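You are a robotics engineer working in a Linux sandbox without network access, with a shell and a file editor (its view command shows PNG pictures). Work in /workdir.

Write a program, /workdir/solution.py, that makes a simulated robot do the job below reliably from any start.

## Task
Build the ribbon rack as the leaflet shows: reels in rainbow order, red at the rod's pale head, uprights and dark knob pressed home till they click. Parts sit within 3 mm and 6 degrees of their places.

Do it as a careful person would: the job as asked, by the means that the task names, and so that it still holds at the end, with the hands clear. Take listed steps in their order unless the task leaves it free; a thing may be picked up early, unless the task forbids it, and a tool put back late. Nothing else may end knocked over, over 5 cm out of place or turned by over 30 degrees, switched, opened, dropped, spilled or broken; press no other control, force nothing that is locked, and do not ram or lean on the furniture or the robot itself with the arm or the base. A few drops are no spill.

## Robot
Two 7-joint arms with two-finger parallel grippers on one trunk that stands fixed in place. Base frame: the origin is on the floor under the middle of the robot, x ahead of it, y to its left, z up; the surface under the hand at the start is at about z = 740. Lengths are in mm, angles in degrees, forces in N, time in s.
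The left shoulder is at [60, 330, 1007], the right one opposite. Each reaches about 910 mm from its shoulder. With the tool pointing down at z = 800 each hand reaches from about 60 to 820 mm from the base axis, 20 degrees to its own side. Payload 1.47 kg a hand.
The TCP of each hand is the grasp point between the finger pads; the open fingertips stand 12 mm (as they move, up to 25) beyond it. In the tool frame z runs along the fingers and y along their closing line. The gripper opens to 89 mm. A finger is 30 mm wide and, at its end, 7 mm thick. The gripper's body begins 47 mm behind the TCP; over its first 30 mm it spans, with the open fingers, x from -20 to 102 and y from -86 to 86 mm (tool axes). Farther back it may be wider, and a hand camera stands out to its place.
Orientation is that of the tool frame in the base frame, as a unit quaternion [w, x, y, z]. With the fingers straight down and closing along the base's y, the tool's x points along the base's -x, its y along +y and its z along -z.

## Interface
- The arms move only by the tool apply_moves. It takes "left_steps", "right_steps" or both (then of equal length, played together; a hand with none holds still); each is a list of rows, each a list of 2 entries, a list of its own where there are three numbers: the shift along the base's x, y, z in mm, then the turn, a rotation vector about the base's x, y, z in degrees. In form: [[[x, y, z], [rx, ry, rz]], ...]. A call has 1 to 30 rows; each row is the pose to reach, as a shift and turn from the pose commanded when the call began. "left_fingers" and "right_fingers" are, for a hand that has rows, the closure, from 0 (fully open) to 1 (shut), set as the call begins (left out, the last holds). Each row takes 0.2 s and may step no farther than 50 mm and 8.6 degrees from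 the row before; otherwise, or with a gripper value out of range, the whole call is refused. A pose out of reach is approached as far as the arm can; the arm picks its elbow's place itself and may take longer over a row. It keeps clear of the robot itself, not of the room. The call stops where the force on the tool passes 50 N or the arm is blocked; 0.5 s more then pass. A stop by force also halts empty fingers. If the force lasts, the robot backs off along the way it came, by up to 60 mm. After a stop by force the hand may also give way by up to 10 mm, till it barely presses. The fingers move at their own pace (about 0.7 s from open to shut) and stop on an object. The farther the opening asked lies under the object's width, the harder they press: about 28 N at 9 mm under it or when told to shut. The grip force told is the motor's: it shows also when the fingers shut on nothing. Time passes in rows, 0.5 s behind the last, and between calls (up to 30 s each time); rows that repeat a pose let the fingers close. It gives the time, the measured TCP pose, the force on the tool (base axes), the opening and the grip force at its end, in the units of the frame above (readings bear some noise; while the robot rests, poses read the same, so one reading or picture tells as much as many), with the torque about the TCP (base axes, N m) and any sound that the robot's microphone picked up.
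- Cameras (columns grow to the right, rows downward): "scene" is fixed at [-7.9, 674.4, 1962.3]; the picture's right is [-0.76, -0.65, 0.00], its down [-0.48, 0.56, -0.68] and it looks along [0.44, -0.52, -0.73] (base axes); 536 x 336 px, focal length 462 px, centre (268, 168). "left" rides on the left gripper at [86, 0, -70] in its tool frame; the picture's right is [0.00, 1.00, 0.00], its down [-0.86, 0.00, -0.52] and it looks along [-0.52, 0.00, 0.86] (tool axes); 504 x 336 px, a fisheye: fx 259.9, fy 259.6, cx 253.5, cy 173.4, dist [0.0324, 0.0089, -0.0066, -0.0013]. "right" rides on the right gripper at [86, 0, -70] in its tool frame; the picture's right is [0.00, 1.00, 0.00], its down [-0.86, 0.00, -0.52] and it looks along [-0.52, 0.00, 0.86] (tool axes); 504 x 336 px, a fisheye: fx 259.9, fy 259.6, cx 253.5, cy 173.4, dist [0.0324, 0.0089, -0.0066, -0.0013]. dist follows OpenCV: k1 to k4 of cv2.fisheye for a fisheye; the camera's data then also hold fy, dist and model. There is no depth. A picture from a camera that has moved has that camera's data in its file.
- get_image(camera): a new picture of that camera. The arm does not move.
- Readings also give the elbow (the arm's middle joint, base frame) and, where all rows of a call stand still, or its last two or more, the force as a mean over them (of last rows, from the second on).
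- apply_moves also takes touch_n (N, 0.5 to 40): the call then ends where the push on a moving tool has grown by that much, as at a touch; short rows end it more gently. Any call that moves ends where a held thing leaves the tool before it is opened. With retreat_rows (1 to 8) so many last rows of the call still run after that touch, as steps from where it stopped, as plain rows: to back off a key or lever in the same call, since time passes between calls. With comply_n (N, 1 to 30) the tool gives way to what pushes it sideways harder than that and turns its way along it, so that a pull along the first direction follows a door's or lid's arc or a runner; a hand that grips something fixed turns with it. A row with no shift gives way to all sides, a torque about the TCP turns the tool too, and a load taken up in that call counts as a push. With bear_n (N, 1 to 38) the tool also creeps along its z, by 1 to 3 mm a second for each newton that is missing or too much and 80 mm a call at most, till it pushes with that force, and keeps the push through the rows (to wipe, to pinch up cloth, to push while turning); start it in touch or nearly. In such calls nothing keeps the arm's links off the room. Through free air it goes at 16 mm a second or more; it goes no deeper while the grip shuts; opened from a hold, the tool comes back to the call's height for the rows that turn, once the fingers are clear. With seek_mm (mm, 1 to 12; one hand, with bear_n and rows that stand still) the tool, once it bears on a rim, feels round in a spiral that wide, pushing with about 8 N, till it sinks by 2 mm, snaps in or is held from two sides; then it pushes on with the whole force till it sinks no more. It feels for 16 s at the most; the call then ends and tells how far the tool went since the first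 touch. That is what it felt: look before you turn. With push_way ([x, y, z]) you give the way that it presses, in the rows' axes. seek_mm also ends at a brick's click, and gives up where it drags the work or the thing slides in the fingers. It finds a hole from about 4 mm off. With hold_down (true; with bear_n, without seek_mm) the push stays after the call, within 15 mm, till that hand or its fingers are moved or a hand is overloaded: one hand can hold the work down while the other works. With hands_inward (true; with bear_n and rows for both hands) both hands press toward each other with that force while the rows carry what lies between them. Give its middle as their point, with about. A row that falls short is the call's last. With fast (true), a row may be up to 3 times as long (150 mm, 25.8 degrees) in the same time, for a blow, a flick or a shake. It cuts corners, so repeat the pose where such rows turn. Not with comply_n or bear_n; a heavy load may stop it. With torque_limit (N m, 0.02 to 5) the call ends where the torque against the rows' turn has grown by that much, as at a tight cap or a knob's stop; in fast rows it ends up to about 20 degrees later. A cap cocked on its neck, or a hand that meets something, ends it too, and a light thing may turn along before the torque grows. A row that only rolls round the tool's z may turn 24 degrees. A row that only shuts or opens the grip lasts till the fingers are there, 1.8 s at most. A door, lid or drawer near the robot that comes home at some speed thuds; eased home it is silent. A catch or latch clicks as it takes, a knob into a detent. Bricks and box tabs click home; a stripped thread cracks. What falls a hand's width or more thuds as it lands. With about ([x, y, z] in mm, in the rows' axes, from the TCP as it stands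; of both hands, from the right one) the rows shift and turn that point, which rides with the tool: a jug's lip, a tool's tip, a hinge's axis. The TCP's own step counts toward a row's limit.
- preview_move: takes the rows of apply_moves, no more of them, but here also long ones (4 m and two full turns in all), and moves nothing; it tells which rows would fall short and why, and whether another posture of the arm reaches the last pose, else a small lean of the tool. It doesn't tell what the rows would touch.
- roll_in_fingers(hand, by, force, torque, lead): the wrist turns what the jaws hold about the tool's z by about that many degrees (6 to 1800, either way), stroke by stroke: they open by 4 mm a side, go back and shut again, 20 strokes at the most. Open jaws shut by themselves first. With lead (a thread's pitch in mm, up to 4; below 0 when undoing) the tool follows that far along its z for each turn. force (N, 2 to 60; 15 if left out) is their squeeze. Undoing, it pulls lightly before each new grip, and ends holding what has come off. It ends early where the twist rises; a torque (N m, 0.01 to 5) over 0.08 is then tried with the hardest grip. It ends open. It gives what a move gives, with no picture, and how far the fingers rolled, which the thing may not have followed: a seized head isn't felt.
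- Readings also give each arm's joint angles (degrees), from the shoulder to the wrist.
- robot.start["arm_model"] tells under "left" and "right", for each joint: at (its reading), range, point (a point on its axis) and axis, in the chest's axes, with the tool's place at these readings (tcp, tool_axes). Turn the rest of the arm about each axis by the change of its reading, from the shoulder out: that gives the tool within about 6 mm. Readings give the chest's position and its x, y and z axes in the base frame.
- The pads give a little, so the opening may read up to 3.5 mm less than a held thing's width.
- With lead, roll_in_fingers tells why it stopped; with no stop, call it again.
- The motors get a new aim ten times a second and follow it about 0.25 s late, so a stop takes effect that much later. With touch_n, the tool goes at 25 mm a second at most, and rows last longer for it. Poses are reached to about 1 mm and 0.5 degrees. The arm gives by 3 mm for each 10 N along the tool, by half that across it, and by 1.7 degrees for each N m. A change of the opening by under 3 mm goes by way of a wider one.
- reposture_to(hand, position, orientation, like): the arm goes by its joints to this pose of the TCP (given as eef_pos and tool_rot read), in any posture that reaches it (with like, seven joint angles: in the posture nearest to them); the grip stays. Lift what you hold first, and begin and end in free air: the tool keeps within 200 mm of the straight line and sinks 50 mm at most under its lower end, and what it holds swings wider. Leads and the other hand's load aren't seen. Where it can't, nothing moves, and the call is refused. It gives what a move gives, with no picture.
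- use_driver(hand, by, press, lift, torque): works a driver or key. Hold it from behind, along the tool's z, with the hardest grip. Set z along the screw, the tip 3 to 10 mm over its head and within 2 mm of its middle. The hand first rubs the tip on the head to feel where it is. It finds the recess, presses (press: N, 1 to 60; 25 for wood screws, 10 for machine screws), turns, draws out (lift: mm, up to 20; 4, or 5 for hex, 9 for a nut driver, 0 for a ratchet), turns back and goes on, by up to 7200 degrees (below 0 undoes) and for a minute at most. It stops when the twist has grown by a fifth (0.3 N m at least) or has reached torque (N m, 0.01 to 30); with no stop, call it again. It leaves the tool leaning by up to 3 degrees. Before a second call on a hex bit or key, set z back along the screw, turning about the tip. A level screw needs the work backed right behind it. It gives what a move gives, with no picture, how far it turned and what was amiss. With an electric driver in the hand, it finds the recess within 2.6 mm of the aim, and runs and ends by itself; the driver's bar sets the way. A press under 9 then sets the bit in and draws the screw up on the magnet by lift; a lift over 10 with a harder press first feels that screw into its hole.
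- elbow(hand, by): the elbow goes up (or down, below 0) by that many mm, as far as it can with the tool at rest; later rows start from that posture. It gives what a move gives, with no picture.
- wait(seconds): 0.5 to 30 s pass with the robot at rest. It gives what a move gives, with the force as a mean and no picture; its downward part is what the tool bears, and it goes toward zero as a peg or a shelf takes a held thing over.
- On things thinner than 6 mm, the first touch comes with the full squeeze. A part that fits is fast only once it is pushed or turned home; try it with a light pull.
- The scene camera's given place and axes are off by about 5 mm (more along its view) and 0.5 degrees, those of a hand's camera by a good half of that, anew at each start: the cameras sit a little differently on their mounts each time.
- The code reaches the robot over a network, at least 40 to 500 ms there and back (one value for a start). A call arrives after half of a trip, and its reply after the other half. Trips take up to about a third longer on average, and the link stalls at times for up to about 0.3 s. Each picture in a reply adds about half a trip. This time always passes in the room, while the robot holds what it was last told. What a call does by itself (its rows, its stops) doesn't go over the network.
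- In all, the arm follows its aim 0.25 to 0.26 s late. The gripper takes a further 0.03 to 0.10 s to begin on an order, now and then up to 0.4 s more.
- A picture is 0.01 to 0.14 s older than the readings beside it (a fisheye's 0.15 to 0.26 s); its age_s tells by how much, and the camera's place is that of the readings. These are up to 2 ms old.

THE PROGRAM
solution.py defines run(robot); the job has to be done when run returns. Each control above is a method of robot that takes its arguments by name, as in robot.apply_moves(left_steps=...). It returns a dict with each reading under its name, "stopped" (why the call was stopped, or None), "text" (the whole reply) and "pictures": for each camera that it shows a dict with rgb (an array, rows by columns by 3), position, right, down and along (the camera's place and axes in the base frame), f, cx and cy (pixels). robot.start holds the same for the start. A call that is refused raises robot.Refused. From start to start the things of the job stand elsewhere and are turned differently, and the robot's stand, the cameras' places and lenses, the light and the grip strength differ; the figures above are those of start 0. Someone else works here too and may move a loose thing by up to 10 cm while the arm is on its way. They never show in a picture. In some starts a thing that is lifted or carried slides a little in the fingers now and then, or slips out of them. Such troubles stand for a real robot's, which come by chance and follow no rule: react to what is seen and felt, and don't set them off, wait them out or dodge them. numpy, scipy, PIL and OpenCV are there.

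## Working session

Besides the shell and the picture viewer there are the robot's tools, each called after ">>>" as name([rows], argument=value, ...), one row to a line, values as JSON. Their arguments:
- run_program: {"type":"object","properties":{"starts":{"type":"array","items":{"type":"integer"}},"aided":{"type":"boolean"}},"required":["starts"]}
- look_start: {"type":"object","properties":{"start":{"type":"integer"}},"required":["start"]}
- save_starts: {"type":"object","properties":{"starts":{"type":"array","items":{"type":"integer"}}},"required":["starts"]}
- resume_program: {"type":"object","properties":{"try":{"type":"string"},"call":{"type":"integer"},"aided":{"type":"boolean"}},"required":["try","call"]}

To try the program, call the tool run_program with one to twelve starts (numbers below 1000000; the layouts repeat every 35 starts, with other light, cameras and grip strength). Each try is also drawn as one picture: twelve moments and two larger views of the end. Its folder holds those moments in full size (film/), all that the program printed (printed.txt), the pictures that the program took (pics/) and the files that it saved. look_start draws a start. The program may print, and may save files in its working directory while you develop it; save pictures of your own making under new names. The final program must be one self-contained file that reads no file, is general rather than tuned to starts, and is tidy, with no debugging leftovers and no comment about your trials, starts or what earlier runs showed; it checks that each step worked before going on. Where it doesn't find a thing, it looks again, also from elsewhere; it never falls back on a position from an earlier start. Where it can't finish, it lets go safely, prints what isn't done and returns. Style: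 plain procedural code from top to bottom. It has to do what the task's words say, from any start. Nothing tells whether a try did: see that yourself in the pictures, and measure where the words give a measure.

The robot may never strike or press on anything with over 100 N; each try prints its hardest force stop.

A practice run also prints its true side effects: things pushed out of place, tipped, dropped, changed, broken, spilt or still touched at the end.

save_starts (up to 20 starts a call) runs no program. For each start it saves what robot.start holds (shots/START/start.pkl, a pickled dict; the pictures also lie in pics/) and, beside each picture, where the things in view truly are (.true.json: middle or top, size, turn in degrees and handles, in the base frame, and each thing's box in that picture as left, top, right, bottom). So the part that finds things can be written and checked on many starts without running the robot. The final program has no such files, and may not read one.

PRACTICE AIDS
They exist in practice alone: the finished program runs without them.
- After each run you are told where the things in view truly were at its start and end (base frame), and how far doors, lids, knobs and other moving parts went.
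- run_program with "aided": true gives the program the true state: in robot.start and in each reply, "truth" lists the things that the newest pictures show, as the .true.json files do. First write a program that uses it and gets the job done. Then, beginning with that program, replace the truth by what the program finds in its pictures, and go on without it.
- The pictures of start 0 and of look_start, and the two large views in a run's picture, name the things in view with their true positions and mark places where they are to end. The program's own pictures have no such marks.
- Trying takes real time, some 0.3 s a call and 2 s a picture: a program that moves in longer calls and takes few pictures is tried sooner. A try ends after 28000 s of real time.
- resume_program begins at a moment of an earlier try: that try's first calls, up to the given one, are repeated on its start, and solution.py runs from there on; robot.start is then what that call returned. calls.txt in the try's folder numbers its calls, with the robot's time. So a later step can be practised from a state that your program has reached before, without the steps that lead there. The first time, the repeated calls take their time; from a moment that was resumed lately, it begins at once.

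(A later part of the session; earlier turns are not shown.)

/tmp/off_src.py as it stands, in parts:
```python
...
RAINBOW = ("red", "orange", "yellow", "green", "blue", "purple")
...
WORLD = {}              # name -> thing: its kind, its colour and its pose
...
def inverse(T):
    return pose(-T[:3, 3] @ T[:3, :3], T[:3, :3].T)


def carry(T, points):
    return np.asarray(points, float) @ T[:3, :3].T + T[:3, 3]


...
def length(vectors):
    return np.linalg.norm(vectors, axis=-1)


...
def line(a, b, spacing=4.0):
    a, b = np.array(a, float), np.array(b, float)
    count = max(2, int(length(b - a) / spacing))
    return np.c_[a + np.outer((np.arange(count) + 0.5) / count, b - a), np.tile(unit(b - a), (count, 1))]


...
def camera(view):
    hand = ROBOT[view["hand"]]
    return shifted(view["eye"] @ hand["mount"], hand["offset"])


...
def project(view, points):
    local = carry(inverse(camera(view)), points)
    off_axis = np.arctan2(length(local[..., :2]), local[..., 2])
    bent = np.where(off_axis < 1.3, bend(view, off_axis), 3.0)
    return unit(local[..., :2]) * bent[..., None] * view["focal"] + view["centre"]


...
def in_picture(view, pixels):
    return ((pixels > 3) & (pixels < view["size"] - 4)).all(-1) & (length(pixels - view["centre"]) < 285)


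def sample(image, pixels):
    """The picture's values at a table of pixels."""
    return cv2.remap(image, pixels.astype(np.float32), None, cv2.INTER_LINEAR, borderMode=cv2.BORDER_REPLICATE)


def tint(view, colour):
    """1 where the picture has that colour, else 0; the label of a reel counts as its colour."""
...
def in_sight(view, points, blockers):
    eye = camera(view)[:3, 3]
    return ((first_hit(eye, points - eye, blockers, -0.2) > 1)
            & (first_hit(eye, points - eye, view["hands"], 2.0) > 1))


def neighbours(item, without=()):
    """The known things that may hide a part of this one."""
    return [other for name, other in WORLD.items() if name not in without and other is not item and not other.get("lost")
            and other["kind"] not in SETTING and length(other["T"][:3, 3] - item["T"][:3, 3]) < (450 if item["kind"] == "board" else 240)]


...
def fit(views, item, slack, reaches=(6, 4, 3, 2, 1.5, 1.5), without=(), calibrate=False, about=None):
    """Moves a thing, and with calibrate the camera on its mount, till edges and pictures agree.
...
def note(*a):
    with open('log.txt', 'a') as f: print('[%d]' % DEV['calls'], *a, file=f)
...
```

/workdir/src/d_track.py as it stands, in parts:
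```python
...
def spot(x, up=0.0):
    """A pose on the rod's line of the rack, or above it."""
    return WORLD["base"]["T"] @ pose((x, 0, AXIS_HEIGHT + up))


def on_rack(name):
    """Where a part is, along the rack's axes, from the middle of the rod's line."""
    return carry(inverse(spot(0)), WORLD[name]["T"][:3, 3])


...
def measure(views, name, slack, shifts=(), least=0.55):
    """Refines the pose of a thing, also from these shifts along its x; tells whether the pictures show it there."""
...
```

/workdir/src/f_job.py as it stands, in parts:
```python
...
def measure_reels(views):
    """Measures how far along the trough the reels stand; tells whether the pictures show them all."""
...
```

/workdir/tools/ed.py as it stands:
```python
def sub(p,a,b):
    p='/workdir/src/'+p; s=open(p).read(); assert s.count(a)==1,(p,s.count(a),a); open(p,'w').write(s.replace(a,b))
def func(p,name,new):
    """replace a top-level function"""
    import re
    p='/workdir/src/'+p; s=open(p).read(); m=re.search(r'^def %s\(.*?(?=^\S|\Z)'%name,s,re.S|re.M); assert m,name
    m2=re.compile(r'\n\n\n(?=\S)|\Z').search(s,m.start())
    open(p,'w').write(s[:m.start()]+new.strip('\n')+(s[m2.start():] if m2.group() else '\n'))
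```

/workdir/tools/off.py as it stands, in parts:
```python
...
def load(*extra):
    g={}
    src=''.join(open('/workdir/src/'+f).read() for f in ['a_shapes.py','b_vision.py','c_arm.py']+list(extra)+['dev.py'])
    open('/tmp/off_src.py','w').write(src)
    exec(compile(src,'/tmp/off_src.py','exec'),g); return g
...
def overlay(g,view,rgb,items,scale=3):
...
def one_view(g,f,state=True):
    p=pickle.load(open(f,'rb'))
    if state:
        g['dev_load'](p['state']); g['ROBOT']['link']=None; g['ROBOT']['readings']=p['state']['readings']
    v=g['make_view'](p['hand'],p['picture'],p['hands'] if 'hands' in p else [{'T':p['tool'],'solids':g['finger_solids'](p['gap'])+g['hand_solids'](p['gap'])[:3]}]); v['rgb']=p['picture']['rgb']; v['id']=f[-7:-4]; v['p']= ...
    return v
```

View /workdir/v/a.png

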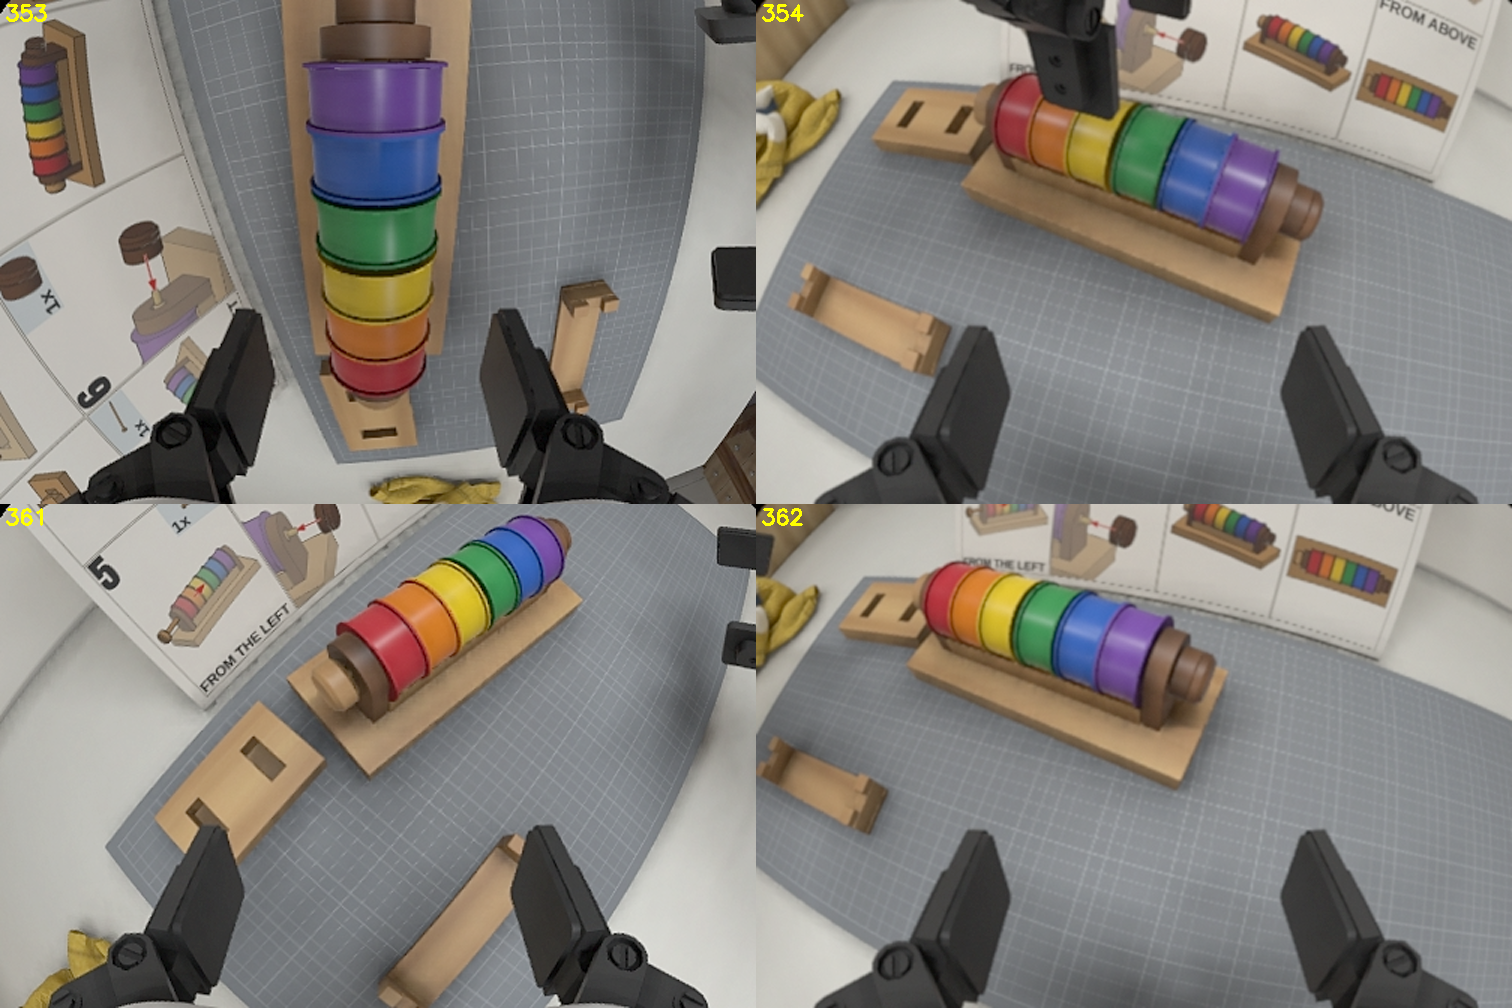

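```bash
cd /workdir && export OMP_NUM_THREADS=1 OPENBLAS_NUM_THREADS=1; cat > tools/rowset.py <<'EOF'
"""collects the pairs of views of the full row, with truth -> /tmp/rowset.pkl"""
import sys; sys.path.insert(0,'/workdir/tools')
from off import *
import numpy as np
out=[]
for d in sorted(glob.glob('/workdir/runs/0*')):
    if int(os.path.basename(d)[:3])<15: continue
    fs=sorted(glob.glob(d+'/v*.pkl')); prev=None
    for f in fs:
        if int(f[-7:-4])<200: continue
        p=pickle.load(open(f,'rb')); W=p['state']['world']
        if prev and prev[1]['hand']=='left' and p['hand']=='right' and int(f[-7:-4])==int(prev[0][-7:-4])+1 and W.get('knob',{}).get('on')=='base' and p['truth']:
            tr={a['name']:a['centre'] for q in (prev[1],p) for a in q['truth']}
            names=[c+' ribbon reel' for c in ("red", "orange", "yellow", "green", "blue", "purple")]
            if all(n in tr for n in names+['ribbon rack base']) and min(np.linalg.norm(np.array(q['picture']['position'])-tr['ribbon rack base']) for q in (prev[1],p))<290:
                ax=W['base']['T'][:3,0]*(1,1,0)
                out.append((prev[0],f,np.array([(np.array(tr[n])-tr['ribbon rack base'])@ax for n in names])))
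        prev=(f,p)
print(len(out), len({o[0][:-9] for o in out})); pickle.dump(out,open('/tmp/rowset.pkl','wb'))
EOF
python3 tools/rowset.py; cat > tools/rowtest.py <<'EOF'
import sys; sys.path.insert(0,'/workdir/tools')
from off import *
import numpy as np
g=load('d_track.py','e_grasp.py','f_job.py'); g['note']=lambda*a:None; G=type('G',(),{'__getattr__':lambda s,k:g[k]})()
S=pickle.load(open('/tmp/rowset.pkl','rb'))
def case(i):
    a,b,t=S[i]; vs=[one_view(g,a),one_view(g,b)]; G.measure(vs,'base',G.LEVEL); return vs,t
if __name__=='__main__':
    E=[]; t0=time.time()
    for i in range(0,len(S),int(sys.argv[1])):
        vs,t=case(i); ok=G.measure_reels(vs); e=np.array([G.on_rack(n)[0] for n in G.RAINBOW])-t; E.append(e)
        if np.abs(e).max()>1.7 or not ok: print(i,S[i][1][14:],ok,e.round(1))
    E=np.array(E); print(len(E),'mean',E.mean(0).round(2),'sd',E.std(0).round(2),'>1.7:',(np.abs(E)>1.7).sum(),time.time()-t0)
EOF
timeout 570 python3 tools/rowtest.py 1
```

```text
248 59
```

```bash
cd /workdir && export OMP_NUM_THREADS=1 OPENBLAS_NUM_THREADS=1; cat > /tmp/q.py <<'EOF'
import sys; sys.path.insert(0,'/workdir/tools')
from rowtest import *
import cv2
idx=[i for i,s in enumerate(S) if any(k in s[1] for k in ('034_start130/v354','034_start130/v362','034_start129/v348','034_start129/v391'))]
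ims=[]
for i in idx:
    vs,t=case(i)
    for v in vs:
        eye=G.carry(G.inverse(G.spot(0)),G.camera(v)[:3,3]); a0=np.arctan2(eye[2],eye[1])
        xs=np.arange(90,-90,-.125); an=a0+np.radians(np.linspace(-55,55,100))
        P=np.stack(np.broadcast_arrays(xs[None],28*np.cos(an)[:,None],28*np.sin(an)[:,None]),-1)
        im=G.sample(v['rgb'],G.project(v,G.carry(G.spot(0),P)))[:,:,::-1].copy()
        for x in t:
            for s in (-1,1): cv2.line(im,(int((90-x-12.5*s)*8),0),(int((90-x-12.5*s)*8),14+10*s),(255,255,255),1)
        cv2.putText(im,'%s eye %s'%(v['id'],eye.round()),(5,92),0,.6,(255,255,255),2); ims+=[im,im[:6]*0]
cv2.imwrite('/workdir/v/a.png',np.vstack(ims))
EOF
python3 /tmp/q.py
```

```text
(no output)
```

View /workdir/v/a.png

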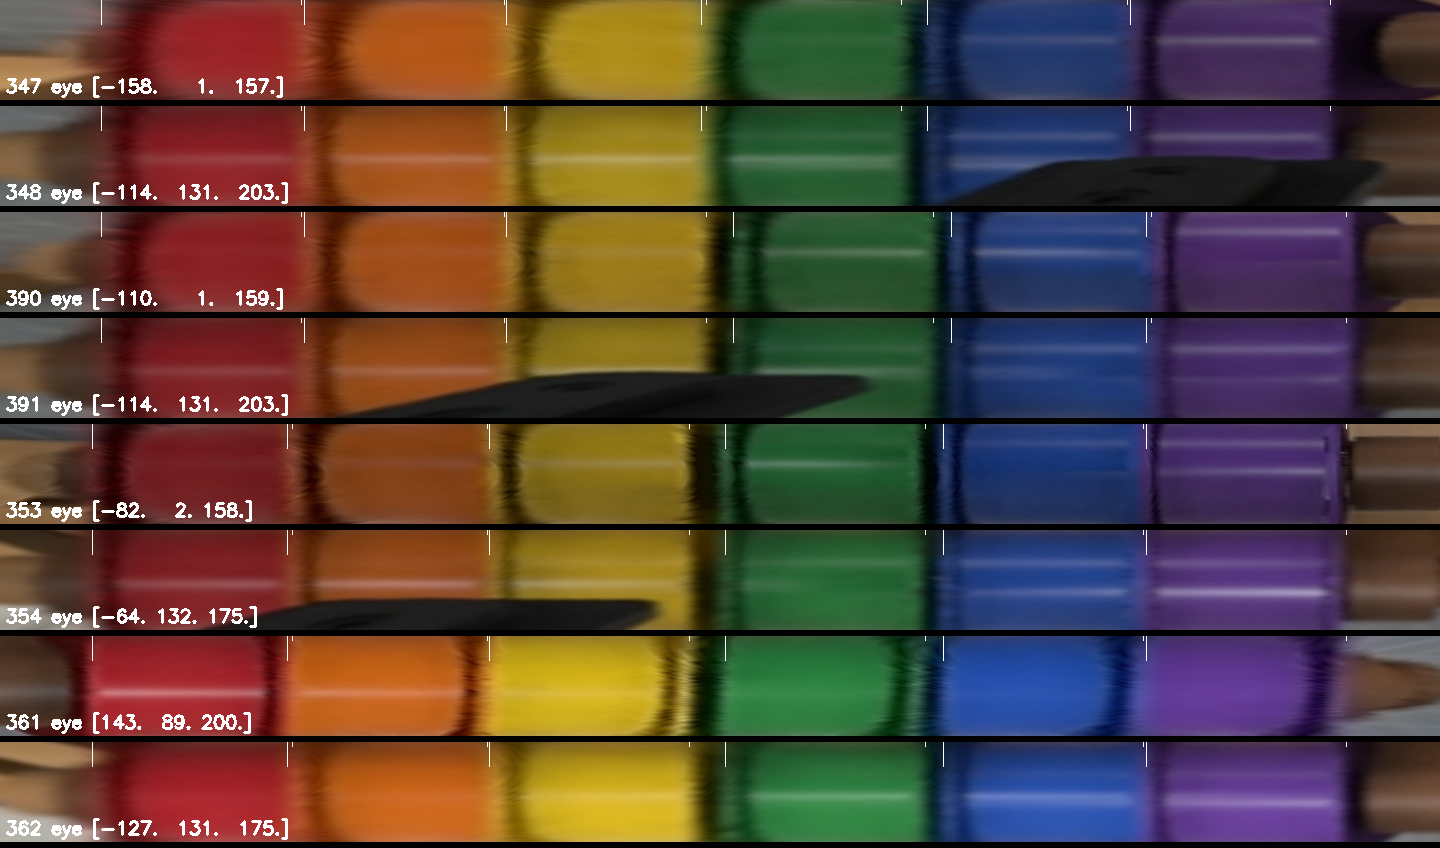

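```bash
cd /workdir && export OMP_NUM_THREADS=1 OPENBLAS_NUM_THREADS=1; cat > /tmp/prof.py <<'EOF'
import sys; sys.path.insert(0,'/workdir/tools')
from rowtest import *
import cv2
from scipy import ndimage
out=[]
for i in range(len(S)):
    vs,t=case(i); rec=[]
    for v in vs:
        eye=G.carry(G.inverse(G.spot(0)),G.camera(v)[:3,3]); a0=np.arctan2(eye[2],eye[1])
        xs=np.arange(-100,100.1,.25); an=a0+np.radians(np.linspace(-60,60,25))
        P=np.stack(np.broadcast_arrays(xs[None],28*np.cos(an)[:,None],28*np.sin(an)[:,None]),-1); Wd=G.carry(G.spot(0),P)
        px=G.project(v,Wd); rgb=np.asarray(v['rgb'],np.float32)
        ok=G.in_picture(v,px)&G.in_sight(v,Wd.reshape(-1,3),[g['WORLD'][k] for k in('base','upright 1','upright 2')]).reshape(P.shape[:2])
        rec.append(dict(eye=eye,im=G.sample(rgb,px),con=G.sample(v['contrast'],px),ok=ok))
    out.append(dict(views=rec,truth=t,prior=np.array([G.on_rack(n)[0] for n in G.RAINBOW]),name=S[i][1][14:]))
pickle.dump(out,open('/tmp/prof.pkl','wb')); print(len(out))
EOF
time python3 /tmp/prof.py
```

```text
248
real	4m1.072s
user	2m35.134s
sys	0m1.542s
```

```bash
cd /workdir && export OMP_NUM_THREADS=1 OPENBLAS_NUM_THREADS=1; cat > /tmp/est.py <<'EOF'
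import pickle,numpy as np,sys
np.set_printoptions(precision=2,suppress=True,linewidth=160)
D=pickle.load(open('/tmp/prof.pkl','rb')); xs=np.arange(-100,100.1,.25)
def rim(v,x,level,span=45,mode=0):
    side=np.sign(x-v['eye'][0]); steps=np.arange(-4,24.1,.25); k=np.clip(np.round((x+side*steps+100)*4).astype(int),0,800)
    rows=v['ok'][:,k].all(1)&(np.abs(np.linspace(-60,60,25))<=span)
    if rows.sum()<4: return None
    im=v['im'][rows][:,k]
    p=np.median(im,0) if mode==0 else im.mean(0)
    A,B=np.median(p[steps<4],0),np.median(p[steps>20],0)
    a=np.linalg.lstsq(np.c_[A,B],p.T,rcond=None)[0][0]
    # from outside inward
    j=np.flatnonzero((a>level)&(steps<21))
    if not len(j): return None
    j=j[-1]; e=steps[j]+.25*(a[j]-level)/(a[j]-a[j+1]+1e-9)
    r=np.hypot(*v['eye'][1:])-28; dx=abs(x+side*12.5-v['eye'][0]); 
    return x+side*(e-12.5),side,dx/r,(r*r+dx*dx)/r/260
if __name__=='__main__':
  for level in (.15,.25,.35,.5):
    R=[]
    for d in D:
        for i in range(6):
            for v in d['views']:
                r=rim(v,d['truth'][i]+np.random.uniform(-1,1),level)
                if r: R.append((i,(r[0]-d['truth'][i])*r[1],r[2],r[3],r[1]))
    R=np.array(R); print('level',level,len(R))
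    for lo,hi in((0,.3),(.3,.6),(.6,1),(1,1.4),(1.4,9)):
        m=(R[:,2]>=lo)&(R[:,2]<hi); print('  tan',lo,hi,m.sum(),'px %.2f'%R[m,3].mean(),'bias',np.array([np.median(R[m&(R[:,0]==i),1]) if (m&(R[:,0]==i)).any() else np.nan for i in range(6)]),'sd',np.array([np.std(R[m&(R[:,0]==i),1]) if (m&(R[:,0]==i)).any() else np.nan for i in range(6)]))
EOF
python3 /tmp/est.py
```

```text
level 0.15 2839
  tan 0 0.3 337 px 0.72 bias [1.43 1.44 0.79 0.75 0.85 0.94] sd [0.63 0.1  0.47 0.99 0.55 0.58]
  tan 0.3 0.6 783 px 0.87 bias [1.19 1.38 1.19 1.19 1.24 0.95] sd [0.72 0.61 0.74 1.26 0.57 0.6 ]
  tan 0.6 1 1192 px 1.11 bias [2.94 1.38 1.26 1.27 1.39 1.27] sd [2.41 0.65 0.64 1.09 0.63 0.69]
  tan 1 1.4 482 px 1.34 bias [4.44 1.63 1.62 1.61 1.68 1.01] sd [2.01 0.66 0.78 0.69 0.62 0.69]
  tan 1.4 9 45 px 1.71 bias [5.44 2.35 2.36 1.75 3.16 0.75] sd [1.85 0.74 0.07 0.   0.51 0.8 ]
level 0.25 2840
  tan 0 0.3 346 px 0.72 bias [1.07 1.23 0.35 0.43 0.49 0.51] sd [0.63 0.05 0.49 0.51 0.53 0.56]
  tan 0.3 0.6 776 px 0.87 bias [0.65 0.92 0.81 0.61 0.8  0.6 ] sd [0.69 0.58 0.66 0.61 0.56 0.48]
  tan 0.6 1 1194 px 1.11 bias [1.35 0.85 0.84 0.68 0.8  0.82] sd [1.13 0.6  0.61 0.59 0.61 0.6 ]
  tan 1 1.4 479 px 1.34 bias [1.92 1.05 0.83 1.   0.92 0.43] sd [1.04 0.63 0.69 0.56 0.65 0.75]
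  tan 1.4 9 45 px 1.71 bias [2.95 1.59 1.6  1.2  1.58 0.2 ] sd [1.81 0.76 0.14 0.   0.37 0.55]
level 0.35 2838
  tan 0 0.3 339 px 0.72 bias [0.75 0.96 0.03 0.17 0.26 0.21] sd [0.59 0.   0.48 0.52 0.53 0.55]
  tan 0.3 0.6 781 px 0.87 bias [0.14 0.57 0.36 0.07 0.35 0.24] sd [0.65 0.6  0.6  0.74 0.58 0.51]
  tan 0.6 1 1193 px 1.11 bias [0.38 0.35 0.42 0.26 0.25 0.25] sd [0.71 0.6  0.59 0.6  0.66 0.54]
  tan 1 1.4 481 px 1.34 bias [ 0.83  0.63  0.35  0.26  0.17 -0.17] sd [0.88 0.64 0.66 0.59 0.7  0.81]
  tan 1.4 9 44 px 1.70 bias [ 1.02  0.94  1.11  0.66  0.63 -1.24] sd [1.04 0.67 0.06 0.   0.49 0.7 ]
level 0.5 2839
  tan 0 0.3 340 px 0.72 bias [ 0.3   0.25 -0.25 -0.04 -0.09 -0.3 ] sd [0.63 0.36 0.46 0.57 0.53 0.61]
  tan 0.3 0.6 779 px 0.87 bias [-0.52 -0.12  0.01 -1.4  -0.22 -0.17] sd [0.6  0.62 0.55 1.42 0.64 0.52]
  tan 0.6 1 1196 px 1.11 bias [-1.06 -0.36 -0.16 -0.66 -0.6  -0.6 ] sd [0.69 0.81 0.7  1.32 0.78 0.59]
  tan 1 1.4 479 px 1.34 bias [-0.83 -0.11 -0.64 -1.05 -0.95 -1.67] sd [0.93 1.3  1.3  1.9  0.79 0.91]
  tan 1.4 9 45 px 1.71 bias [-1.92 -0.97  0.11 -0.91 -1.   -2.46] sd [0.87 2.23 1.76 0.   0.41 0.66]
```

```bash
cd /workdir && export OMP_NUM_THREADS=1 OPENBLAS_NUM_THREADS=1; cat > /tmp/est2.py <<'EOF'
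from est import *
pe=np.array([d['prior']-d['truth'] for d in D]); print('prior err',np.abs(pe).max(0),np.percentile(np.abs(pe),99))
for noise in (0,6,12):
  E=[];miss=0
  for d in D:
    e=[]
    for i in range(6):
        x=d['prior'][i] if not noise else d['truth'][i]+np.random.choice([-1,1])*noise
        for _ in range(3):
            rs=[r for r in (rim(v,x,.37) for v in d['views']) if r]
            if not rs: miss+=1; break
            w=np.array([1/(r[3]**2) for r in rs]); x=w@[r[0]-.2*r[1] for r in rs]/w.sum()
        e.append(x)
    e=np.array(e)-d['truth']; E.append(e)
    if np.abs(e).max()>1.6 and not noise: print(d['name'],e)
  E=np.array(E); print(noise,'miss',miss,'mean',E.mean(0),'sd',E.std(0),(np.abs(E)>1.7).sum(), 'sd less common', (E-E.mean(1)[:,None]).std().round(2))
EOF
cd /tmp && python3 est2.py; sed -n '/^def measure_reels/,/^def thread_rod/p' /workdir/src/f_job.py | grep -n "#dev"; grep -n "measure_reels" /workdir/src/[a-g]_*.py
```

```text
prior err [7.9  7.9  7.74 7.28 6.62 4.54] 7.075447101240214
016_start10/v338.pkl [2.03 1.31 0.9  1.13 0.9  0.26]
016_start2/v452.pkl [-2.12 -1.67 -2.48 -2.41 -2.22 -2.24]
016_start2/v480.pkl [ 1.65  0.85 -0.54 -1.08 -0.97 -1.39]
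016_start2/v494.pkl [ 1.88  0.87 -0.42 -0.92 -0.97 -1.24]
016_start2/v508.pkl [ 1.88  1.01 -0.39 -1.06 -0.81 -1.22]
019_start35/v350.pkl [-1.04 -1.33 -0.92 -1.39 -2.37 -3.  ]
019_start51/v346.pkl [ 1.68  0.55  0.09  0.06  0.71 -0.13]
019_start55/v382.pkl [1.74 0.61 0.5  0.15 0.84 0.21]
020_start43/v604.pkl [1.82 0.92 1.44 0.87 0.64 0.74]
020_start58/v521.pkl [-1.66 -1.02 -0.25 -0.07 -0.33 -0.05]
030_start74/v499.pkl [7.33 0.86 0.64 0.39 0.36 0.38]
030_start77/v342.pkl [2.46 1.65 1.47 1.   1.21 1.05]
030_start77/v355.pkl [1.84 1.14 1.   1.05 1.17 0.44]
034_start128/v365.pkl [-0.93 -1.6  -0.94 -0.81 -0.67 -0.19]
034_start135/v356.pkl [-0.46 -0.62 -0.48 -2.06 -0.27 -0.35]
0 miss 0 mean [ 0.24  0.09 -0.03 -0.19  0.08 -0.08] sd [0.87 0.6  0.58 0.59 0.57 0.54] 16 sd less common 0.45
6 miss 0 mean [ 0.37  0.11 -0.04 -0.19  0.09 -0.08] sd [1.26 0.59 0.57 0.59 0.57 0.55] 21 sd less common 0.58
12 miss 0 mean [      3.08       6.93       8.03      -2.33      -6.62 -262099.25] sd [     10.57      10.83      12.95      16.52      12.16 4119189.16] 533 sd less common 1538235.62
12:    note('reels', np.array([on_rack(name)[0] for name in names[::-1]]), np.array(scores[::-1]))  #dev
/workdir/src/f_job.py:123:def measure_reels(views):
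/workdir/src/f_job.py:148:    measure_reels(look_at_rack()[:1])
/workdir/src/f_job.py:306:        if not measure_reels(look_at_rack()):
/workdir/src/f_job.py:332:    measure_reels(views)
```

```bash
cd /tmp && export OMP_NUM_THREADS=1 OPENBLAS_NUM_THREADS=1; cat > /tmp/est3.py <<'EOF'
import pickle,numpy as np,sys
np.set_printoptions(precision=2,suppress=True,linewidth=160)
D=[d for d in pickle.load(open('/tmp/prof.pkl','rb')) if d['name']>'019']
def rim(v,i,x,level,span=45):
    side=np.sign(x-v['eye'][0]); steps=np.arange(-4,24.1,.25); k=np.clip(np.round((x+side*steps+100)*4).astype(int),0,800)
    rows=v['ok'][:,k].all(1)&(np.abs(np.linspace(-60,60,25))<=span)
    if rows.sum()<4: return None
    p=v['con'][rows][:,k,1:].mean(0)
    A,B=np.median(p[steps<4],0),np.median(p[steps>20],0)
    if not 0<=i-side<6: B=np.array([1,1.])
    n=np.array([B[1],-B[0]]); a=p@n/(A@n)
    j=np.flatnonzero((a>level)&(steps<21))
    if not len(j): return None
    e=steps[j[-1]]+.125
    r=np.hypot(*v['eye'][1:])-28; dx=abs(x+side*12.5-v['eye'][0]); 
    return x+side*(e-12.5),side,dx/r,(r*r+dx*dx)/r/260
if __name__=='__main__':
  for level in (.3,.35,.4):
    R=[]
    for d in D:
        for i in range(6):
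            for v in d['views']:
                r=rim(v,i,d['truth'][i]+np.random.uniform(-1,1),level)
                if r: R.append((i,(r[0]-d['truth'][i])*r[1],r[2],r[3],r[1]))
    R=np.array(R); print('level',level,len(R))
    for lo,hi in((0,.3),(.3,.6),(.6,1),(1,1.4),(1.4,9)):
        m=(R[:,2]>=lo)&(R[:,2]<hi); print('  tan',lo,hi,m.sum(),'px %.2f'%R[m,3].mean(),'bias',np.array([np.median(R[m&(R[:,0]==i),1]) if (m&(R[:,0]==i)).any() else np.nan for i in range(6)]),'sd',np.array([np.std(R[m&(R[:,0]==i),1]) if (m&(R[:,0]==i)).any() else np.nan for i in range(6)]))
  for level,bias in((.35,.2),(.3,.4)):
   for noise in (0,8):
    E=[];miss=0
    for d in D:
        e=[]
        for i in range(6):
            x=d['prior'][i] if not noise else d['truth'][i]+np.random.choice([-1,1])*noise
            for _ in range(3):
                rs=[r for r in (rim(v,i,x,level) for v in d['views']) if r]
                if not rs: miss+=1; break
                w=np.array([1/(r[3]**2) for r in rs]); x=w@[r[0]-bias*r[1] for r in rs]/w.sum()
            e.append(x)
        e=np.array(e)-d['truth']; E.append(e)
        if np.abs(e).max()>1.6 and not noise: print(d['name'],e)
    E=np.array(E); print(level,noise,len(E),'miss',miss,'mean',E.mean(0),'sd',E.std(0),(np.abs(E)>1.7).sum(), 'sd less common', (E-E.mean(1)[:,None]).std().round(2))
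EOF
python3 est3.py
```

```text
level 0.3 2078
  tan 0 0.3 256 px 0.72 bias [0.84 1.01 0.57 0.41 0.41 0.46] sd [0.57 0.   0.31 0.56 0.55 0.49]
  tan 0.3 0.6 564 px 0.87 bias [0.57 0.67 0.61 0.24 0.65 0.54] sd [0.65 0.52 0.61 0.6  0.53 0.45]
  tan 0.6 1 879 px 1.11 bias [0.74 0.64 0.73 0.44 0.68 0.82] sd [0.58 0.57 0.55 0.63 0.56 0.51]
  tan 1 1.4 343 px 1.34 bias [0.82 0.79 0.58 0.34 0.66 1.18] sd [0.69 0.62 0.52 0.62 0.66 0.64]
  tan 1.4 9 36 px 1.72 bias [0.4  0.75 0.93 1.51 0.71 0.52] sd [0.5  0.49 0.07 0.   0.   0.19]
level 0.35 2077
  tan 0 0.3 260 px 0.72 bias [0.75 0.54 0.56 0.29 0.28 0.28] sd [0.56 0.   0.34 0.56 0.54 0.5 ]
  tan 0.3 0.6 564 px 0.88 bias [0.38 0.5  0.39 0.05 0.44 0.36] sd [0.58 0.54 0.59 0.63 0.53 0.42]
  tan 0.6 1 873 px 1.11 bias [0.32 0.34 0.45 0.17 0.3  0.45] sd [0.58 0.56 0.57 0.65 0.57 0.48]
  tan 1 1.4 344 px 1.34 bias [0.37 0.48 0.17 0.09 0.32 0.62] sd [0.75 0.67 0.53 0.65 0.73 0.7 ]
  tan 1.4 9 36 px 1.72 bias [-0.11  0.2   0.43  1.43  0.12 -0.16] sd [0.59 0.46 0.1  0.   0.   0.24]
level 0.4 2079
  tan 0 0.3 258 px 0.73 bias [0.63  nan 0.2  0.19 0.12 0.09] sd [0.6   nan 0.34 0.5  0.48 0.5 ]
  tan 0.3 0.6 565 px 0.87 bias [ 0.07  0.33  0.21 -0.15  0.25  0.21] sd [0.55 0.55 0.57 0.66 0.55 0.45]
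  tan 0.6 1 875 px 1.11 bias [-0.11  0.05  0.24 -0.04  0.17  0.22] sd [0.59 0.59 0.57 0.7  0.62 0.47]
  tan 1 1.4 345 px 1.34 bias [-0.    0.14 -0.11 -0.28 -0.15  0.1 ] sd [0.81 0.73 0.54 0.71 0.76 0.74]
  tan 1.4 9 36 px 1.72 bias [-0.88 -0.33 -0.03  0.75 -0.57 -0.99] sd [0.58 0.58 0.19 0.   0.   0.17]
019_start35/v350.pkl [-0.85 -1.4  -0.91 -1.42 -2.42 -3.66]
020_start58/v521.pkl [-1.64 -0.8  -0.22 -0.81 -0.22 -0.64]
030_start70/v428.pkl [-0.25 -0.36 -0.96 -1.06 -1.4  -2.14]
030_start77/v342.pkl [2.09 1.54 1.71 1.12 1.11 1.09]
030_start77/v355.pkl [1.65 1.37 1.2  1.3  1.11 0.36]
034_start128/v365.pkl [-1.06 -1.81 -1.   -1.45 -0.81 -0.13]
0.35 0 182 miss 0 mean [ 0.07  0.08  0.09 -0.16  0.18 -0.08] sd [0.61 0.58 0.58 0.56 0.55 0.57] 6 sd less common 0.37
0.35 8 182 miss 0 mean [ 0.06  0.1   0.09 -0.16  0.18 -0.06] sd [0.62 0.57 0.58 0.56 0.56 0.59] 8 sd less common 0.37
019_start35/v350.pkl [-0.79 -1.3  -1.06 -1.57 -2.57 -3.81]
020_start43/v604.pkl [1.42 1.15 1.73 1.05 0.69 0.71]
020_start58/v521.pkl [-1.72 -0.92 -0.21 -0.66 -0.18 -0.48]
030_start70/v428.pkl [-0.4  -0.51 -0.84 -1.21 -1.55 -2.29]
030_start77/v342.pkl [2.24 1.69 1.64 1.02 1.26 1.18]
030_start77/v355.pkl [1.88 1.42 1.17 1.13 1.19 0.26]
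034_start128/v365.pkl [-0.94 -1.68 -0.79 -1.31 -0.77 -0.3 ]
0.3 0 182 miss 0 mean [ 0.23  0.14  0.1  -0.17  0.13 -0.13] sd [0.63 0.59 0.6  0.55 0.57 0.59] 7 sd less common 0.38
0.3 8 182 miss 0 mean [ 0.24  0.13  0.1  -0.18  0.13 -0.14] sd [0.64 0.6  0.59 0.55 0.57 0.57] 6 sd less common 0.38
```

```bash
cd /workdir && export OMP_NUM_THREADS=1 OPENBLAS_NUM_THREADS=1; grep -h "calibrate\|offset" runs/030_start77/log.txt runs/019_start35/log.txt runs/030_start70/log.txt runs/034_start128/log.txt| cut -c1-170; cat > /tmp/q.py <<'EOF'
import sys; sys.path.insert(0,'/workdir/tools')
from rowtest import *
import cv2
ims=[]
for key in ('030_start77/v342','019_start35/v350','030_start70/v428','034_start128/v365'):
    i=[i for i,s in enumerate(S) if key in s[1]][0]
    vs,t=case(i); W=g['WORLD']
    tr={a['name']:a for v in vs for a in v['p']['truth']}
    print(key,'base est',W['base']['T'][:3,3].round(1),'truth',tr['ribbon rack base']['centre'],tr['ribbon rack base'].get('tilt'),'truth row',t.round(1),[tr[n+' ribbon reel']['centre'][2] for n in G.RAINBOW])
    for v in vs:
        it=dict(W['base']); G.fit([v],it,G.LEVEL,without=['base']); print('   ',v['hand'],(G.inverse(W['base']['T'])@it['T'])[:3,3].round(1),G.carry(G.inverse(G.spot(0)),G.camera(v)[:3,3]).round())
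        ims.append(overlay(g,v,v['rgb'],[W['base']],1.4))
cv2.imwrite('/workdir/v/a.png',np.vstack([np.hstack(ims[i:i+2]) for i in (0,2)]))
EOF
python3 /tmp/q.py
```

```text
[18] calibrate left [ 0.09 -2.22  4.3 ] [-0.08 -0.26  0.23] [0.75 0.83 0.86 0.79 0.79] [730.2  64.3 748.8] x[0.022, 1.0, -0.0] z[0.001, 0.0, 1.0]
[31] calibrate right [-1.74  2.91  6.39] [-0.2   0.11 -0.1 ] [0.81 0.82 0.88 0.83 0.8 ] [730.   65.3 749.1] x[0.02, 1.0, -0.002] z[0.002, 0.002, 1.0]
[31] offset [-0.23  1.03  0.29]
[18] calibrate left [-2.26  1.44 -1.42] [-0.35  0.08  0.28] [0.82 0.83 0.85 0.83 0.83] [708.5 -48.5 750.2] x[0.01, 1.0, -0.002] z[-0.001, 0.002, 1.0]
[31] calibrate right [-0.56 -1.59 -4.29] [-0.2  -0.11  0.1 ] [0.72 0.84 0.74 0.81 0.84] [709.1 -47.7 748.4] x[0.011, 1.0, -0.001] z[0.001, 0.001, 1.0]
[31] offset [ 0.59  0.72 -1.88]
[18] calibrate left [-1.77  3.37  7.13] [ 0.45 -0.08  0.24] [0.73 0.78 0.84 0.75 0.78] [709.7 -47.1 749.4] x[0.011, 1.0, 0.0] z[-0.004, -0.0, 1.0]
[31] calibrate right [-1.48  0.51  7.42] [-0.1  -0.07 -0.09] [0.75 0.84 0.75 0.81 0.84] [710.  -47.8 748.5] x[0.008, 1.0, 0.001] z[-0.001, -0.001, 1.0]
[31] offset [ 0.37 -0.64 -0.86]
[18] calibrate left [-2.39 -0.49 -0.77] [-0.16 -0.19  0.09] [0.73 0.82 0.76 0.81 0.83] [662.9  50.9 749.3] x[-0.001, 1.0, -0.002] z[-0.001, 0.002, 1.0]
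[31] calibrate right [-1.13  4.31  3.58] [-0.04  0.09  0.15] [0.72 0.81 0.72 0.81 0.83] [663.4  50.5 748.7] x[-0.001, 1.0, -0.0] z[0.001, 0.0, 1.0]
[31] offset [ 0.5  -0.43 -0.58]
030_start77/v342 base est [733.1  68.4 749.1] truth [734.0, 69.0, 769.0] 0 truth row [ 60.  35.  10. -15. -40. -65.] [808.0, 808.0, 808.0, 808.0, 808.0, 808.0]
    left [ 1.3 -0.   0.1] [-90.  18. 150.]
    right [-0.   0.2  0.2] [-111.  133.  198.]
019_start35/v350 base est [712.  -42.7 746.6] truth [712.0, -43.0, 769.0] 0 truth row [ 64.  39.  13. -12. -41. -66.] [808.0, 808.0, 808.0, 808.0, 808.0, 808.0]
    left [-0.   0.4  0.7] [107. 132. 209.]
    right [-1.1 -0.1  1.2] [ 92.  33. 156.]
030_start70/v428 base est [713.4 -41.9 747.8] truth [713.0, -42.0, 769.0] 0 truth row [ 63.  38.  13. -12. -40. -65.] [808.0, 808.0, 808.0, 808.0, 808.0, 808.0]
    left [0.1 0.2 0.5] [106. 130. 200.]
    right [-1.  -0.   0.1] [ 81.  31. 147.]
034_start128/v365 base est [666.   56.6 749. ] truth [665.0, 56.0, 769.0] 0 truth row [ 67.  41.  13. -12. -37. -66.] [808.0, 808.0, 808.0, 808.0, 808.0, 808.0]
    left [-0.   0.2 -0.3] [145.  85. 199.]
    right [ 0.  -0.2 -0.2] [-162.  111.  171.]
```

View /workdir/v/a.png

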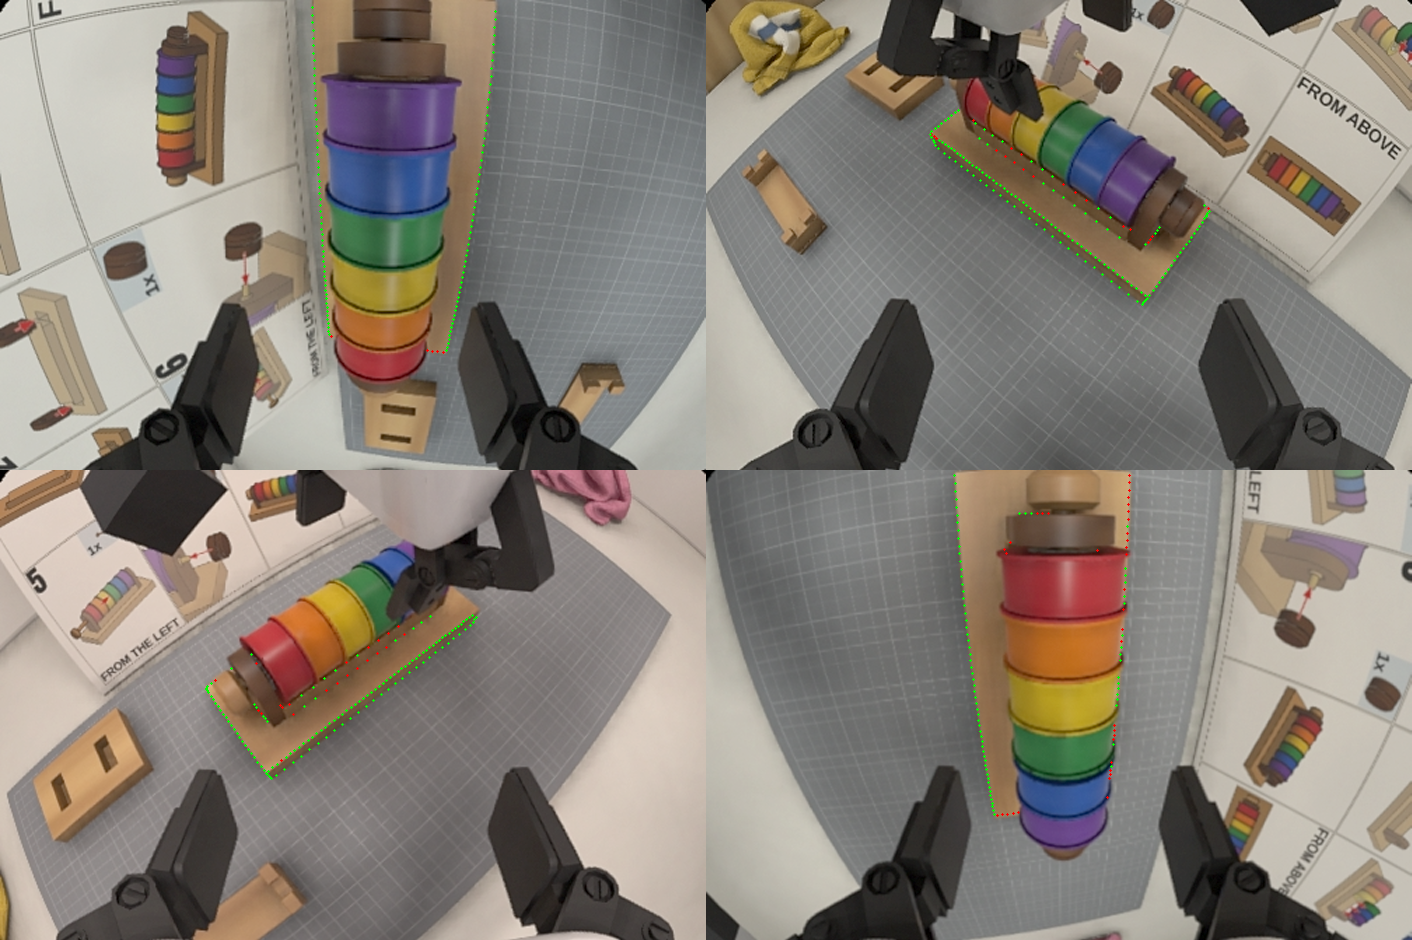

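```bash
cd /workdir && export OMP_NUM_THREADS=1 OPENBLAS_NUM_THREADS=1; sed -n '/^def measure_reels/,/^def set_reel/p' src/f_job.py > /tmp/old_measure.py; python3 - <<'EOF'
import sys; sys.path.insert(0,'tools')
from ed import *
func('f_job.py','measure_reels','''
def reel_by_rim(view, name, names):
    """Where along the rack a picture puts a reel, and the weight of that: its colour ends at its far rim."""
    x, eye = on_rack(name)[0], carry(inverse(spot(0)), camera(view)[:3, 3])
    side, steps = 1 if x > eye[0] else -1, np.arange(-4, 24.1, 0.25)
    angles = np.arctan2(eye[2], eye[1]) + np.radians(np.linspace(-45, 45, 19))[:, None]
    points = carry(spot(x), np.stack(np.broadcast_arrays(side * steps, 28 * np.cos(angles), 28 * np.sin(angles)), -1))
    pixels = project(view, points)
    clear = in_picture(view, pixels) & in_sight(view, points.reshape(-1, 3), neighbours(WORLD[name], names)).reshape(len(angles), -1)
    pixels = pixels[clear.all(1)]
    if len(pixels) < 4 or sample(tint(view, name), pixels[:, steps < 4]).mean() < 0.5:
        return x, 0.0
    colours = sample(view["contrast"], pixels)[..., 1:].mean(0)
    beyond = np.median(colours[steps > 20], 0) if 0 <= names.index(name) - side < len(names) else (1, 1)    # the next reel, or wood
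    own = colours @ (beyond[1], -beyond[0])
    rim = steps[(own / np.median(own[steps < 4]) > 0.35) & (steps < 21)].max()
    off = length(eye[1:]) - 28
    return x + side * (rim - 12.6), (off / (off ** 2 + (x + 12.5 * side - eye[0]) ** 2)) ** 2


def measure_reels(views):
    """Measures how far along the trough the reels stand; tells whether the pictures show them all."""
    names = [name for name in RAINBOW if WORLD[name].get("on") == "base"]
    unseen = set()
    for name in names * 3:
        places, weights = zip(*(reel_by_rim(view, name, names) for view in views))
        if any(weights):
            WORLD[name]["T"] = spot(np.average(places, weights=weights))
        else:
            unseen.add(name)
    note('reels', np.array([on_rack(name)[0] for name in names]), unseen)  #dev
    return not unseen
''')
EOF
cat > /tmp/q.py <<'EOF'
import sys; sys.path.insert(0,'/workdir/tools')
from rowtest import *
E=[[],[]]
for i in range(len(S)):
    if S[i][1][14:]<'019': continue
    p=[pickle.load(open(f,'rb')) for f in S[i][:2]]; B=G.inverse(p[0]['state']['world']['base']['T'])
    eyes=[G.carry(B,q['picture']['position']) for q in p]
    if not(min(abs(e[1]) for e in eyes)>60 and eyes[0][0]>0>eyes[1][0]): continue
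    vs,t=case(i); ok=G.measure_reels(vs); e=np.array([G.on_rack(n)[0] for n in G.RAINBOW])-t; E[0].append(e)
    # base per view
    W=g['WORLD']; keep={k:w['T'] for k,w in W.items()}; R=[]
    for v in vs:
        G.measure([v],'base',G.LEVEL); R.append([G.reel_by_rim(v,n,list(G.RAINBOW)) for n in G.RAINBOW])
        for k in keep: W[k]['T']=keep[k]
    R=np.array(R); e2=(R[...,0]*R[...,1]).sum(0)/R[...,1].sum(0)-t; E[1].append(e2)
    if max(np.abs(e).max(),np.abs(e2).max())>1.45 or not ok: print(S[i][1][14:],ok,e.round(1),e2.round(1),flush=True)
for e in E: e=np.array(e); print(len(e),'mean',e.mean(0).round(2),'sd',e.std(0).round(2),np.abs(e).max())
EOF
timeout 570 python3 /tmp/q.py
```

```text
020_start58/v521.pkl True [-1.8 -0.8 -0.2 -0.7 -0.2 -0.5] [-1.6 -0.9 -0.2 -0.7 -0.1 -0.5]
034_start128/v365.pkl True [-1.2 -1.8 -0.7 -1.5 -0.8 -0.2] [-1.1 -1.6 -0.8 -1.5 -0.8 -0.2]
36 mean [-0.21 -0.31 -0.33 -0.21  0.29  0.01] sd [0.59 0.47 0.41 0.52 0.53 0.42] 1.774434349745647
36 mean [-0.18 -0.33 -0.33 -0.22  0.27  0.02] sd [0.57 0.45 0.41 0.53 0.52 0.41] 1.6445674858935462
```

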